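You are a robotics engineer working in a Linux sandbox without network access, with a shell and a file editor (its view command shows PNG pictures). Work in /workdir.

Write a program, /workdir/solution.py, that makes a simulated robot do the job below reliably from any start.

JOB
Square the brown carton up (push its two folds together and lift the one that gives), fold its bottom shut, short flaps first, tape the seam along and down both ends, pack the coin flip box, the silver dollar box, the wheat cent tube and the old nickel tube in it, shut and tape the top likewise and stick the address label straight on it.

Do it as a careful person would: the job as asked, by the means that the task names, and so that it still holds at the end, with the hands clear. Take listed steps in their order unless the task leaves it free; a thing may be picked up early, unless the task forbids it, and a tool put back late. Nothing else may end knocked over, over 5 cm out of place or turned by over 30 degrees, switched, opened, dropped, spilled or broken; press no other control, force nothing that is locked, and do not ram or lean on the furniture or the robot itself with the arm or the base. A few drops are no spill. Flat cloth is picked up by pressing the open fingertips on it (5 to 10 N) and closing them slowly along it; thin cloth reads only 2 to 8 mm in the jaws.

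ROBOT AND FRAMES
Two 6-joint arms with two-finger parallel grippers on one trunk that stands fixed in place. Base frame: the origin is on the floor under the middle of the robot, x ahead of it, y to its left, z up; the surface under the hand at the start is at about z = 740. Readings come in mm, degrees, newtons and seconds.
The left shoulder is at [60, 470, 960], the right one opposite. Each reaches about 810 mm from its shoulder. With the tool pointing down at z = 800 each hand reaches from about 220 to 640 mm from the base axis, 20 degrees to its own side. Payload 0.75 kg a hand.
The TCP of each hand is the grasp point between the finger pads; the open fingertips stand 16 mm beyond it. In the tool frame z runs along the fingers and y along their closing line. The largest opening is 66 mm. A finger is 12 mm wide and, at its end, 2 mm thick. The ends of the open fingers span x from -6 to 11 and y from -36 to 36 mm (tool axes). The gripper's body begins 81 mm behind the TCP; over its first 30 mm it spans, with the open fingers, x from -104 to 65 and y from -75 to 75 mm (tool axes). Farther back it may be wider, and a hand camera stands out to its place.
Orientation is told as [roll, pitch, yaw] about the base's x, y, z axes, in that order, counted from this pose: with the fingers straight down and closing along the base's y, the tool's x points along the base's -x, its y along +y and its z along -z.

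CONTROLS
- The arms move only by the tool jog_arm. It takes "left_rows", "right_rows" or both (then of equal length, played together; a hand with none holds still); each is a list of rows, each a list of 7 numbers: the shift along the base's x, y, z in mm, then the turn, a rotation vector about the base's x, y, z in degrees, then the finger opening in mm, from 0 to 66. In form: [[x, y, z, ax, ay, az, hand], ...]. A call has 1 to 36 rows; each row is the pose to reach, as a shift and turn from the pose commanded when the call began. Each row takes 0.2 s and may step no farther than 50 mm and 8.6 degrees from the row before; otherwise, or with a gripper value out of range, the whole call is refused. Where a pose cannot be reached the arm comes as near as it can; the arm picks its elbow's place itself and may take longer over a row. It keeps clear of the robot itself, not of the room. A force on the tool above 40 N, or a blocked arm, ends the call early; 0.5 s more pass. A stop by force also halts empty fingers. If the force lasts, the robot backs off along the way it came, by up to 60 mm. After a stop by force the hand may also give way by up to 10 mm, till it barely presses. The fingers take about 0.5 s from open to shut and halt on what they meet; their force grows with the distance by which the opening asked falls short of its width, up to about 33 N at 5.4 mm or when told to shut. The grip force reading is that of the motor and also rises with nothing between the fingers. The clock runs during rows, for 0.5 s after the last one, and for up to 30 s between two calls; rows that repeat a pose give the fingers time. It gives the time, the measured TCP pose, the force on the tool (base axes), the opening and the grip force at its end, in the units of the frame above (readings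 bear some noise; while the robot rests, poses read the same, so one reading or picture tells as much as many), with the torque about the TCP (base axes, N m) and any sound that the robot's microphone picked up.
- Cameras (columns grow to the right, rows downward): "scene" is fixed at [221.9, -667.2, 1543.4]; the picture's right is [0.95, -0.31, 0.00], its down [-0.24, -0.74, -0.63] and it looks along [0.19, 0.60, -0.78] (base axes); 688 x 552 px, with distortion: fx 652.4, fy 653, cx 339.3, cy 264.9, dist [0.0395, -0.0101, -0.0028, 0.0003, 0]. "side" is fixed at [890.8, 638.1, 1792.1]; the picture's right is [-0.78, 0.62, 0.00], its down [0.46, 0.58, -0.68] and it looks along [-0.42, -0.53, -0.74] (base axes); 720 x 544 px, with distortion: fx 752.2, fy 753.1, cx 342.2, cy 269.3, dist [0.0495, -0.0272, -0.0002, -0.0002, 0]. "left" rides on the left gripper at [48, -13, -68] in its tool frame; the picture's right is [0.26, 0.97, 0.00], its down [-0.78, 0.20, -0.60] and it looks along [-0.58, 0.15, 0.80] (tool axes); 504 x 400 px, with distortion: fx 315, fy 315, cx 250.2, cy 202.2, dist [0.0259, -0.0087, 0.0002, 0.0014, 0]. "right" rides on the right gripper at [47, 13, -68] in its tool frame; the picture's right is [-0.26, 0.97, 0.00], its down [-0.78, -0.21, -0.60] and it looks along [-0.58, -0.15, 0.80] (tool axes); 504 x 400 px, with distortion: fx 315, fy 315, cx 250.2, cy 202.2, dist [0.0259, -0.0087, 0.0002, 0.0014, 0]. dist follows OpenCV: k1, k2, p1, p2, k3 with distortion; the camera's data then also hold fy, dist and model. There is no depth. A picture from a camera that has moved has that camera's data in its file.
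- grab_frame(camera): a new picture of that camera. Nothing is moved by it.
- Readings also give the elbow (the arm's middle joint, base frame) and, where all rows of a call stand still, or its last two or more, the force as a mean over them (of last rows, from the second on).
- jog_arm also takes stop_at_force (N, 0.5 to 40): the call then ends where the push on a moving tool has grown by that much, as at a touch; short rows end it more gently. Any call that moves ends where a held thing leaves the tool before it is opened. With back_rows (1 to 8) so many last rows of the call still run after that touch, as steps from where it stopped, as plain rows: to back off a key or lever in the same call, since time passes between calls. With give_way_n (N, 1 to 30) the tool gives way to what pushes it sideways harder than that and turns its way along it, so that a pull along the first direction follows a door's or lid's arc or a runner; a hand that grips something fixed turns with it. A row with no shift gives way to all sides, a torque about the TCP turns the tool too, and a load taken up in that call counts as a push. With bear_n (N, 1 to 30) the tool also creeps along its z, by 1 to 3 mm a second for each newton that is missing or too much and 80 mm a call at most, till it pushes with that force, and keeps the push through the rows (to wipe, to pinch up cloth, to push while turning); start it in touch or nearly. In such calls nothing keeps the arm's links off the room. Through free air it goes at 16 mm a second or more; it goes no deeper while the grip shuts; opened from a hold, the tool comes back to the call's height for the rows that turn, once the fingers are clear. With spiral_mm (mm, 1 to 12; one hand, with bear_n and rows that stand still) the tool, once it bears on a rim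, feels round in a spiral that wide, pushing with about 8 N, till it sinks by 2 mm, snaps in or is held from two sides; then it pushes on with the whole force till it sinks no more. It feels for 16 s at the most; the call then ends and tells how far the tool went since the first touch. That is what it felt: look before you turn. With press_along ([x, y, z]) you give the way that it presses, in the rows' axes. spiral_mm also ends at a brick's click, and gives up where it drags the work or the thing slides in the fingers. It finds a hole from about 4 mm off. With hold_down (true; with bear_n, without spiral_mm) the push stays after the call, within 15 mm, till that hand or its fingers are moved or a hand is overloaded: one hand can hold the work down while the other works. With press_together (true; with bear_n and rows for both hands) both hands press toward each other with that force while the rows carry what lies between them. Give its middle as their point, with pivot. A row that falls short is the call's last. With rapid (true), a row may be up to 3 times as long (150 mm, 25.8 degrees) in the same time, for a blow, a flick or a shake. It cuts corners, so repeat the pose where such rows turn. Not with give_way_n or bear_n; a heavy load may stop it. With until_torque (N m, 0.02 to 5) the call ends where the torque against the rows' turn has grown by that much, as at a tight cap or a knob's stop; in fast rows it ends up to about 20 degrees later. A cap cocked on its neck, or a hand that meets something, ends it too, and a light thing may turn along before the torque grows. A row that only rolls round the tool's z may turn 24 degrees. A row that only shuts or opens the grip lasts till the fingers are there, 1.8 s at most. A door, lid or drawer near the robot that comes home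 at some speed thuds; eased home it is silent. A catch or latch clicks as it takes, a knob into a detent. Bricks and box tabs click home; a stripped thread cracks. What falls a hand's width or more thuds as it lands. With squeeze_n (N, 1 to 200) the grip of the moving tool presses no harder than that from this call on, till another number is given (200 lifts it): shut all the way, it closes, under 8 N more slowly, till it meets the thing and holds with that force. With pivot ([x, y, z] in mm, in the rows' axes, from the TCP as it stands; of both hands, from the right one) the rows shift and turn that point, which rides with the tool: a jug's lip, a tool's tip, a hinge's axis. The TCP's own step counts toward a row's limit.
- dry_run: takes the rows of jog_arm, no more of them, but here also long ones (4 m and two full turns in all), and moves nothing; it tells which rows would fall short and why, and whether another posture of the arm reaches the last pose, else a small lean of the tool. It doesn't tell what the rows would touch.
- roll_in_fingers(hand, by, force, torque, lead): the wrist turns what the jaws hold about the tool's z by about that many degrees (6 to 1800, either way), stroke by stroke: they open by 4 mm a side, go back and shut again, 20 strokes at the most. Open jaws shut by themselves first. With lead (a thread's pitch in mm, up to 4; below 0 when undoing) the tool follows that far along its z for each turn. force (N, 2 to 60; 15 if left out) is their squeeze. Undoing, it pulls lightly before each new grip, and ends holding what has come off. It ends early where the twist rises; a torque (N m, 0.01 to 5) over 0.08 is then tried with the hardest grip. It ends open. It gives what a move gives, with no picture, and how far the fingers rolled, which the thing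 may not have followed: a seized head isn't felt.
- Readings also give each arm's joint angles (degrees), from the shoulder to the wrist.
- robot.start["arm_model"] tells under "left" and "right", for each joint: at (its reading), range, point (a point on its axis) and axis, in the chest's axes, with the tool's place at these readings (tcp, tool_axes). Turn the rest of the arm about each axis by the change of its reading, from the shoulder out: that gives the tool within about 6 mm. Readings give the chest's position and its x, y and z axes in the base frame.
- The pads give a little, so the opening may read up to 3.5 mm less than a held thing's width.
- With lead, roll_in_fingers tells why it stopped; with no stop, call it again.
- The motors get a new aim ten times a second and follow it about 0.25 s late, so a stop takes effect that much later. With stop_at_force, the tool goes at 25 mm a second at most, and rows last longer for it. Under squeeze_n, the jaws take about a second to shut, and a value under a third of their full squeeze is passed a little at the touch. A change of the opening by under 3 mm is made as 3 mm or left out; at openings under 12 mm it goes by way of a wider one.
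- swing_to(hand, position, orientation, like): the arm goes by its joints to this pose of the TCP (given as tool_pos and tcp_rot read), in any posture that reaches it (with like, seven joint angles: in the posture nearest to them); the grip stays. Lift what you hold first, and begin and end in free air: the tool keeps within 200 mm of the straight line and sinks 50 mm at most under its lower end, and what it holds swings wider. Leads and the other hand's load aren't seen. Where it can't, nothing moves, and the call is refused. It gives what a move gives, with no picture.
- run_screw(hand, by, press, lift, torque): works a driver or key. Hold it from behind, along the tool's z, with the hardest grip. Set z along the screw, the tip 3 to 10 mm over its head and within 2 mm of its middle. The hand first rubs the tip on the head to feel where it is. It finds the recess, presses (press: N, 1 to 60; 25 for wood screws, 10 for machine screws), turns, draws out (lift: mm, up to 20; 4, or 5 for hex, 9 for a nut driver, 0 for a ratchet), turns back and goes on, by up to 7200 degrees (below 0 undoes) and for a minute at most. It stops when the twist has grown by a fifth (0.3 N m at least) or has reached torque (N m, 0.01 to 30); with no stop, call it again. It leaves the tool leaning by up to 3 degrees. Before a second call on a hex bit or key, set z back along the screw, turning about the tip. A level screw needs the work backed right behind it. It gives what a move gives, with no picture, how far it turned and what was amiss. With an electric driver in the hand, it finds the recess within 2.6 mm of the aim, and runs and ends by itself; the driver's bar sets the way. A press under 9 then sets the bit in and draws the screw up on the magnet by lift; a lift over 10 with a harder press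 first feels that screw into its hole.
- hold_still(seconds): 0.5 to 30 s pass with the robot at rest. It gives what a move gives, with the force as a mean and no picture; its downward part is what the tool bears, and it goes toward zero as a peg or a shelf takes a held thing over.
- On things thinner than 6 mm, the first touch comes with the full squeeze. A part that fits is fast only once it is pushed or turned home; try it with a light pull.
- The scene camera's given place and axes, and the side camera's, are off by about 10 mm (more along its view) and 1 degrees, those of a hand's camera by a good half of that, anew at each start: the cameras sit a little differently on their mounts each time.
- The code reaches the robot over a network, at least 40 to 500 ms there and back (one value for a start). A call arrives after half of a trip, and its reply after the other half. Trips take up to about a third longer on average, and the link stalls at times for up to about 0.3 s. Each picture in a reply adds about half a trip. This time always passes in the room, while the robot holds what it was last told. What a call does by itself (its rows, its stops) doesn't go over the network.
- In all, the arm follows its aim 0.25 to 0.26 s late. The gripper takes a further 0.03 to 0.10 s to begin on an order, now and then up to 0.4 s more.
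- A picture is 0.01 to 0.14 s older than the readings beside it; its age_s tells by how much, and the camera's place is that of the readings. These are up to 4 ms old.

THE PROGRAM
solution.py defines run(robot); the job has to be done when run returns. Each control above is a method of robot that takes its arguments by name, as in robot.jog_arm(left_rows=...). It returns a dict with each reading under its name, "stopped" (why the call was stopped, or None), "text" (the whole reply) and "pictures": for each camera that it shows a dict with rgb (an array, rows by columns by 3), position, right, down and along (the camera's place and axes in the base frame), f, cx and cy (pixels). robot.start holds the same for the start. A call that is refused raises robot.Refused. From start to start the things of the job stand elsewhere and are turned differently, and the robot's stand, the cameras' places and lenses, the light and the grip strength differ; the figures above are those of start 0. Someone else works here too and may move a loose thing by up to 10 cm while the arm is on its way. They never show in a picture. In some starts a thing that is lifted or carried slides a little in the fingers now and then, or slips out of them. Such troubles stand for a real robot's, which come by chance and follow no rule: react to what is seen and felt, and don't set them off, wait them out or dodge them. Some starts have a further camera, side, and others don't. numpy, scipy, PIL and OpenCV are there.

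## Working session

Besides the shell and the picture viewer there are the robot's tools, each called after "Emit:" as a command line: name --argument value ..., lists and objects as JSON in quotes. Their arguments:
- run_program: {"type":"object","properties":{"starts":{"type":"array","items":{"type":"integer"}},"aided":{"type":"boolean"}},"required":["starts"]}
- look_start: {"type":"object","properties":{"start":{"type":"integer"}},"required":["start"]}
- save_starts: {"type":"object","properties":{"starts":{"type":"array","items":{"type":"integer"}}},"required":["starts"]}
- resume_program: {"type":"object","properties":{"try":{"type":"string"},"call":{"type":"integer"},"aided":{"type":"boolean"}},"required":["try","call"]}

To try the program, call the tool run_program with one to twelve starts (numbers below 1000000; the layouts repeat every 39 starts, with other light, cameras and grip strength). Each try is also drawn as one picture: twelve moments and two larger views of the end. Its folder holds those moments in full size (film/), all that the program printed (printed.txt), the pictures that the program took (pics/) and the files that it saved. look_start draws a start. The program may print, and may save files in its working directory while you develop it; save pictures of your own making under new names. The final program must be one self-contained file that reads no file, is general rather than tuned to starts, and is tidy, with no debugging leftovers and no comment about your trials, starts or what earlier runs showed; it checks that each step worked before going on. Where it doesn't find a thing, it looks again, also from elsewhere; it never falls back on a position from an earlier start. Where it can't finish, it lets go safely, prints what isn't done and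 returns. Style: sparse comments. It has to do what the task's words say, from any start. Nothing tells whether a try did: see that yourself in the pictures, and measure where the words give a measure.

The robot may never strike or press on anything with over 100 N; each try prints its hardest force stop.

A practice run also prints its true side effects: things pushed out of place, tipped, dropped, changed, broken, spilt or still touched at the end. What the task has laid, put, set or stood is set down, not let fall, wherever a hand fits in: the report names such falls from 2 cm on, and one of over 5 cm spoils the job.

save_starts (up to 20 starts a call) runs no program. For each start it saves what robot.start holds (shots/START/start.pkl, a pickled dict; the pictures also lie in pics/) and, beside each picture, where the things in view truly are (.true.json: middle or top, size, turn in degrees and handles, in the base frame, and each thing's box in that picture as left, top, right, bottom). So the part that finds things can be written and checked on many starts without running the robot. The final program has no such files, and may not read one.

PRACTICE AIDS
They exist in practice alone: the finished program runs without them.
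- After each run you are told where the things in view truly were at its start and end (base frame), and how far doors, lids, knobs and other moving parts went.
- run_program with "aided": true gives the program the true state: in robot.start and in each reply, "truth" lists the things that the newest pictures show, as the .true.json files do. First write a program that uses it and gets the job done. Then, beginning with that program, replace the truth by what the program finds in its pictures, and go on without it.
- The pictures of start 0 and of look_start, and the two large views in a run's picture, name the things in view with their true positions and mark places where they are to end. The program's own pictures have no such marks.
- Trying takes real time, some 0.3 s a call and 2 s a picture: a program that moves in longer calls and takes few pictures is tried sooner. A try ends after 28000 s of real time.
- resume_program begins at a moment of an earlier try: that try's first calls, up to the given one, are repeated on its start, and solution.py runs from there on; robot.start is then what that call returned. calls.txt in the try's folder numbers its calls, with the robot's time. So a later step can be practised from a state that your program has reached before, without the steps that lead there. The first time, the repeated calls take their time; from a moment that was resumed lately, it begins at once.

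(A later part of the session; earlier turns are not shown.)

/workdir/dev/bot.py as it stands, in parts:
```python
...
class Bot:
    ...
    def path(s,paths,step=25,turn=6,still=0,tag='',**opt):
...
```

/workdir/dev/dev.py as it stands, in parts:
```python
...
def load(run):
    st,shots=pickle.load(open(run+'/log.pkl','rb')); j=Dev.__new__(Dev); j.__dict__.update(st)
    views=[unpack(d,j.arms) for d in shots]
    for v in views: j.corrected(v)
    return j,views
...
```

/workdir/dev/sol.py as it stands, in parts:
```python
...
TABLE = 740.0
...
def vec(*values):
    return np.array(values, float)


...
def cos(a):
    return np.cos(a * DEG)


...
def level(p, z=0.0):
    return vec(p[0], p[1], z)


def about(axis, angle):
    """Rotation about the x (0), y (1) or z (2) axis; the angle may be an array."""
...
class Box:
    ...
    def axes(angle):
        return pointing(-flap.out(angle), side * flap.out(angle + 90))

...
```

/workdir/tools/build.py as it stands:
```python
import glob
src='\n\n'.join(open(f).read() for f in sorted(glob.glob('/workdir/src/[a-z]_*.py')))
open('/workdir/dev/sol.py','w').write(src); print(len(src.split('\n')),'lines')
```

```bash
cd /workdir && cat > /tmp/fa.py <<'E'
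import pickle,glob,numpy as np
A=np.linspace(-30,159,64)
for f in sorted(glob.glob('/tmp/flaprows_*.pkl')):
    for run,n,i,e,t,got,s,nv in pickle.load(open(f,'rb')):
        if np.isnan(t): continue
        at=s[abs(A-t)<4.6].max(); far=s[abs(A-t)>10]; k=far.argmax()
        base=np.median(s)
        flag='BAD' if abs(got-t)>6 else ''
        if flag or at-far[k]<500 or abs(e-t)>12: print(run[4:],n,'lrnf'[i],nv,'exp %.0f true %.0f got %.0f'%(e,t,got),'true-med %.0f'%(at-base),'other-med %.0f at %.0f'%(far[k]-base,A[abs(A-t)>10][k]),flag)
E
python3 /tmp/fa.py
```

```text
start47 182 l 4 exp 90 true 90 got 92 true-med 480 other-med 183 at 30 
start47 182 r 4 exp 90 true 90 got 91 true-med 616 other-med 457 at -18 
start47 273 r 4 exp -6 true 0 got -7 true-med 2287 other-med 1307 at -12 BAD
start47 534 l 4 exp 90 true 92 got 91 true-med 434 other-med 340 at 24 
start47 534 r 4 exp 90 true 93 got 93 true-med 526 other-med 456 at -12 
start53 86 r 4 exp 0 true 1 got -0 true-med 1718 other-med 1634 at -9 
start53 140 l 4 exp 99 true 86 got 83 true-med 3828 other-med 1228 at 63 
start53 167 l 4 exp 90 true 92 got 82 true-med 506 other-med 297 at 81 BAD
start53 167 r 4 exp 90 true 91 got 140 true-med 658 other-med 752 at 138 BAD
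start53 331 r 4 exp -3 true 0 got -0 true-med 880 other-med 850 at -21 
start53 331 f 4 exp -5 true -1 got -6 true-med 2670 other-med 2200 at -12 
start53 419 r 4 exp -0 true 0 got -18 true-med 932 other-med 1097 at -18 BAD
start53 436 r 4 exp -18 true -0 got -9 true-med 1134 other-med 1164 at -12 BAD
start53 436 f 4 exp -6 true -1 got -6 true-med 2002 other-med 1514 at -12 
start53 505 l 4 exp 90 true 93 got 45 true-med 5 other-med 429 at 45 BAD
start53 505 r 4 exp 90 true 94 got -30 true-med 422 other-med 1136 at -30 BAD
start53 505 n 4 exp 90 true 91 got 88 true-med 2594 other-med 2310 at 153 
```

```bash
cd /workdir && ls start0/pics v | head -40; ls runs/091_start47 runs/091_start47/pics | head -40; cat runs/091_start47/printed.txt | head; python3 - <<'E'
import json
d=json.load(open('/workdir/shots/0/pics/000_scene.true.json')) if __import__('os').path.exists('/workdir/shots/0/pics/000_scene.true.json') else None
print(d and [ (t['name']) for t in (d if isinstance(d,list) else d.get('things',[]))])
E
```

```text
start0/pics:
000_left.json
000_left.png
000_right.json
000_right.png
000_scene.json
000_scene.png
000_side.json
000_side.png

v:
a.jpg
b.jpg
runs/091_start47:
calls.txt
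film
film.png
log.pkl
out.txt
pics
printed.txt
rests.pkl
solution.py
st_0.pkl
st_1.pkl
st_2.pkl
st_3.pkl
st_4.pkl
st_5.pkl
st_6.pkl
st_7.pkl

runs/091_start47/pics:
000_left.json
000_left.png
000_right.json
000_right.png
000_scene.json
000_scene.png
000_side.json
000_side.png
007_left.json
007_left.png
008_right.json
008_right.png
009_scene.json
009_scene.png
010_side.json
010_side.png
012_left.json
012_left.png
015_left.json
015_left.png
['brown carton', 'coin flip box', 'brown carton inside', 'silver dollar box', 'wheat cent tube', 'old nickel tube', 'address label', 'goods board', 'brown carton left bottom flap', 'brown carton front bottom flap', 'brown carton left wall', 'brown carton back bottom flap', 'brown carton back wall', 'label feeder', 'brown carton left top flap', 'brown carton right bottom flap']
```

```bash
cd /workdir && python3 - <<'E'
import sys,os; sys.path.insert(0,'/workdir/dev'); os.chdir('/tmp')
from dev import *
j,views=load('/workdir/runs/091_start47')
p=j.places['leaflet']; R=about(2,p[2])
best=[]
for v in views[:30]:
    P=np.array([level(p,TABLE)+R@vec(up/2,ac,up*cos(30)) for up,ac in((306,210),(306,-210),(0,-210),(0,210))])
    y=(P-v.eye)@(v.axes@v.K.T); uv=y[:,:2]/y[:,2:]
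    if (y[:,2]>0).all():
        H=cv2.getPerspectiveTransform(uv.astype(np.float32),np.float32([(0,0),(840,0),(840,612),(0,612)]))
        im=cv2.warpPerspective(v.rgb,H,(840,612),flags=cv2.INTER_CUBIC)
        best.append(((im.sum(2)>0).mean()*cv2.contourArea(uv.astype(np.float32)),im))
best.sort(key=lambda b:-b[0])
cv2.imwrite('/workdir/v/a.jpg',np.hstack([b[1] for b in best[:2]])[...,::-1])
E
```

```text
(no output)
```

View /workdir/v/a.jpg

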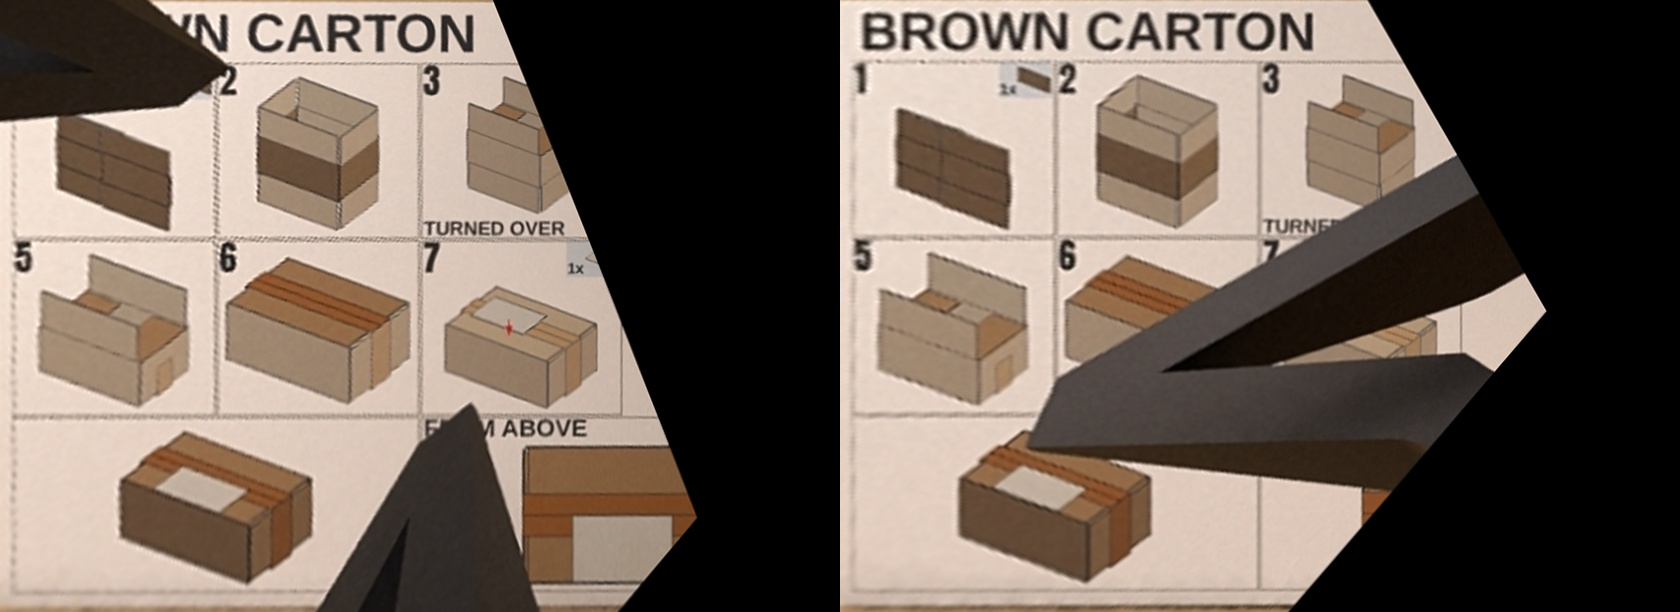

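```bash
cd /workdir && cp -r src /tmp/src_bak5 && cat tools/sub.py tools/fakeall.sh && cat tools/fake.py && python3 - <<'E'
import sys; sys.path.insert(0,'/workdir/tools')
from sub import *
import inspect; print(inspect.signature(sub))
E
```

```text
def sub(f,*pairs):
    f='/workdir/'+f; s=open(f).read()
    for a,b in zip(pairs[::2],pairs[1::2]):
        assert s.count(a)==1,(f,a,s.count(a)); s=s.replace(a,b)
    open(f,'w').write(s)
def cut(f,a,b,new):
    """replaces from the start of a up to the start of b"""
    f='/workdir/'+f; s=open(f).read(); assert s.count(a)==1,(f,a,s.count(a)); i=s.index(a); j=s.index(b,i+1) if b else len(s)
    open(f,'w').write(s[:i]+new+s[j:])
cd /workdir; python3 tools/build.py >/dev/null; export OMP_NUM_THREADS=1
python3 tools/fake.py $(seq 0 2 38) > /tmp/f0.txt 2>&1 & python3 tools/fake.py $(seq 1 2 38) > /tmp/f1.txt 2>&1; wait; cat /tmp/f0.txt /tmp/f1.txt | sort -n | tr -d "'" | cut -c1-330
"""runs the job's logic without the simulator: the arms go where they are told, and things are where they should be"""
import sys,inspect,traceback; sys.path.insert(0,'/workdir/dev')
import os; os.chdir('/tmp')
from dev import *
import sol
L=pickle.load(open('/workdir/dev/layouts.pkl','rb'))
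class F(Job):
    def __init__(s,n,seed=0):
        super().__init__(Fake(n)); s.n=n; s.rows={}; s.pics=0; s.calls=0; s.rng=np.random.default_rng(seed+n); s.log=[]; s.tight={}
    def where(s):
        return [f.function for f in inspect.stack(0) if f.filename.endswith('sol.py')]
    def call(s,control,**k):
        s.calls+=1; w=s.where()
        key='look' if 'view_from' in w else 'park' if 'park' in w else 'travel' if 'travel' in w else 'work'
        s.rows[key]=s.rows.get(key,0)+len(k.get('left_rows') or k.get('right_rows') or ())*.2+.7
        if 'rows' in ''.join(k): s.heard+='rip '*4
        return dict(stopped=None,text='')
    def check(s,reply,arms): pass
    def play(s,steps,rest=0,**k):
        w=s.where()
        for a,run in steps.items():
            q=np.array([r[0] for r in run])
            ig=('table',) if 'travel' in w else ('table','carton','board')+('gun','feeder')*('open_sheet' not in w)+tuple(GOODS)*('take_good' in w or 'set_down' in w)
            if 'carton' in s.things or 1:
                r=s.room(a,q,a.width,ig,alone=True).min(); o=s.apart(a,q).min() if len(steps)==1 else 99
                name=next((f for f in w if f not in('play','move','move_both','travel','approach','grip','lift','settle')),'park')
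                if r<-3:
                    name+='>'+min((k for k in s.things if k not in ig),key=lambda k:s.room(a,q,a.width,[x for x in s.things if x!=k],alone=True).min())[:7]
                pass
                if r<-3: s.tight[name+'.'+a.name[0]+'T'*('travel' in w)]=min(round(r),s.tight.get(name+'.'+a.name[0]+'T'*('travel' in w),0))
                if o<0: s.tight[name+'.arms']=min(round(o),s.tight.get(name+'.arms',0))
        super().play(steps,rest,**k)
        for a in steps: a.read=a.goal-a.offset; a.opening=a.width
    def swing(s,a,q): super().swing(a,q); a.read=a.goal
    def grip(s,a,width,**k):
        super().grip(a,width,**k); f=inspect.stack(0)[1]
        if width==0: a.opening={'pinch':2.4,'take_gun':22}.get(f.function) or f.frame.f_locals['pose'][5]-1
        return a.opening
    def picture(s,name): s.pics+=1
    def survey(s):
        for k,v in L[s.n].items():
            if k=='carton': v=np.r_[(level(v)+75*heading(v[2]))[:2],v[2]]
            s.put('table edge' if k=='edge' else k,np.r_[v,GOODS[k][1]] if k in GOODS else v)
        for a in s.arms: a.read=a.goal=PARKED[a.name]; a.rest_here()
    def recognise(s,name,views,reach=None):
        if name=='carton' and 'locate' in s.where(): s.put(name,s.squaring_place(s.places[name],s.place)[0])
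        s.put(name,s.places[name]); return True
    def squaring(s,pose,leans=None): r=super().squaring(pose,leans); s.lean=(np.array(r[0])-(pose[2],0,0)).round(),round(float(r[1]),2); return r
    def see_gun(s): s.pics+=2; return Found(vec(-6,50),1,20)
    def see_roll(s):
        next(s.looks(level(s.box.rim,TABLE+100),s.arms,420)); s.quarters=2; s.note_box(np.r_[s.place+s.rng.normal(size=3)*(5,5,3),90,0,0,0,0],UPRIGHT)
    def seen_inside(s,name):
        assert s.view_from(s.right,s.box.at(0,0,-90),dip=80); return True
    def label_on_feeder(s): s.pics+=3; return False
    def see_label(s): s.see_box(s.box,taped=True); return vec(0,-24,0)
    def tape_shares(s): s.see_box(shut(s.box),taped=True); return 1,1,1
def fit_box(views,e,reach,taped):
    w=J.where(); pose=e.pose.copy()
    if 'stand_up' in w or 'flip' in w: pose[:3]+=J.rng.normal(size=3)*(5,5,3)
    return Found(pose,1,25)
sol.fit_box=fit_box
sol.search=lambda views,shape,grid,*a,**k: Found(np.r_[J.sleeve[:3],88],1,25)
for n in map(int,sys.argv[1:]) if sys.argv[1:] else range(39):
    J=F(n); sol.say=lambda *a: J.log.append(' '.join(map(str,a))+' @'+'/'.join(f'{f.name}:{f.lineno}' for f in traceback.extract_tb(sys.exc_info()[2])[1:3] or traceback.extract_tb(sys.exc_info()[2]))) if 'TROUBLE' in a[0] else 0; t=time.time(); end='ok'
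    try:
        for w,step in J.steps(): step()
    except Failed as e: end=f'FAILED {w}: {e}'
    except Exception: end=traceback.format_exc()
    print(n,end,round(sum(J.rows.values())),J.place,J.twist,J.lean,J.tight,*dict.fromkeys(J.log),flush=True)
(f, *pairs)
```

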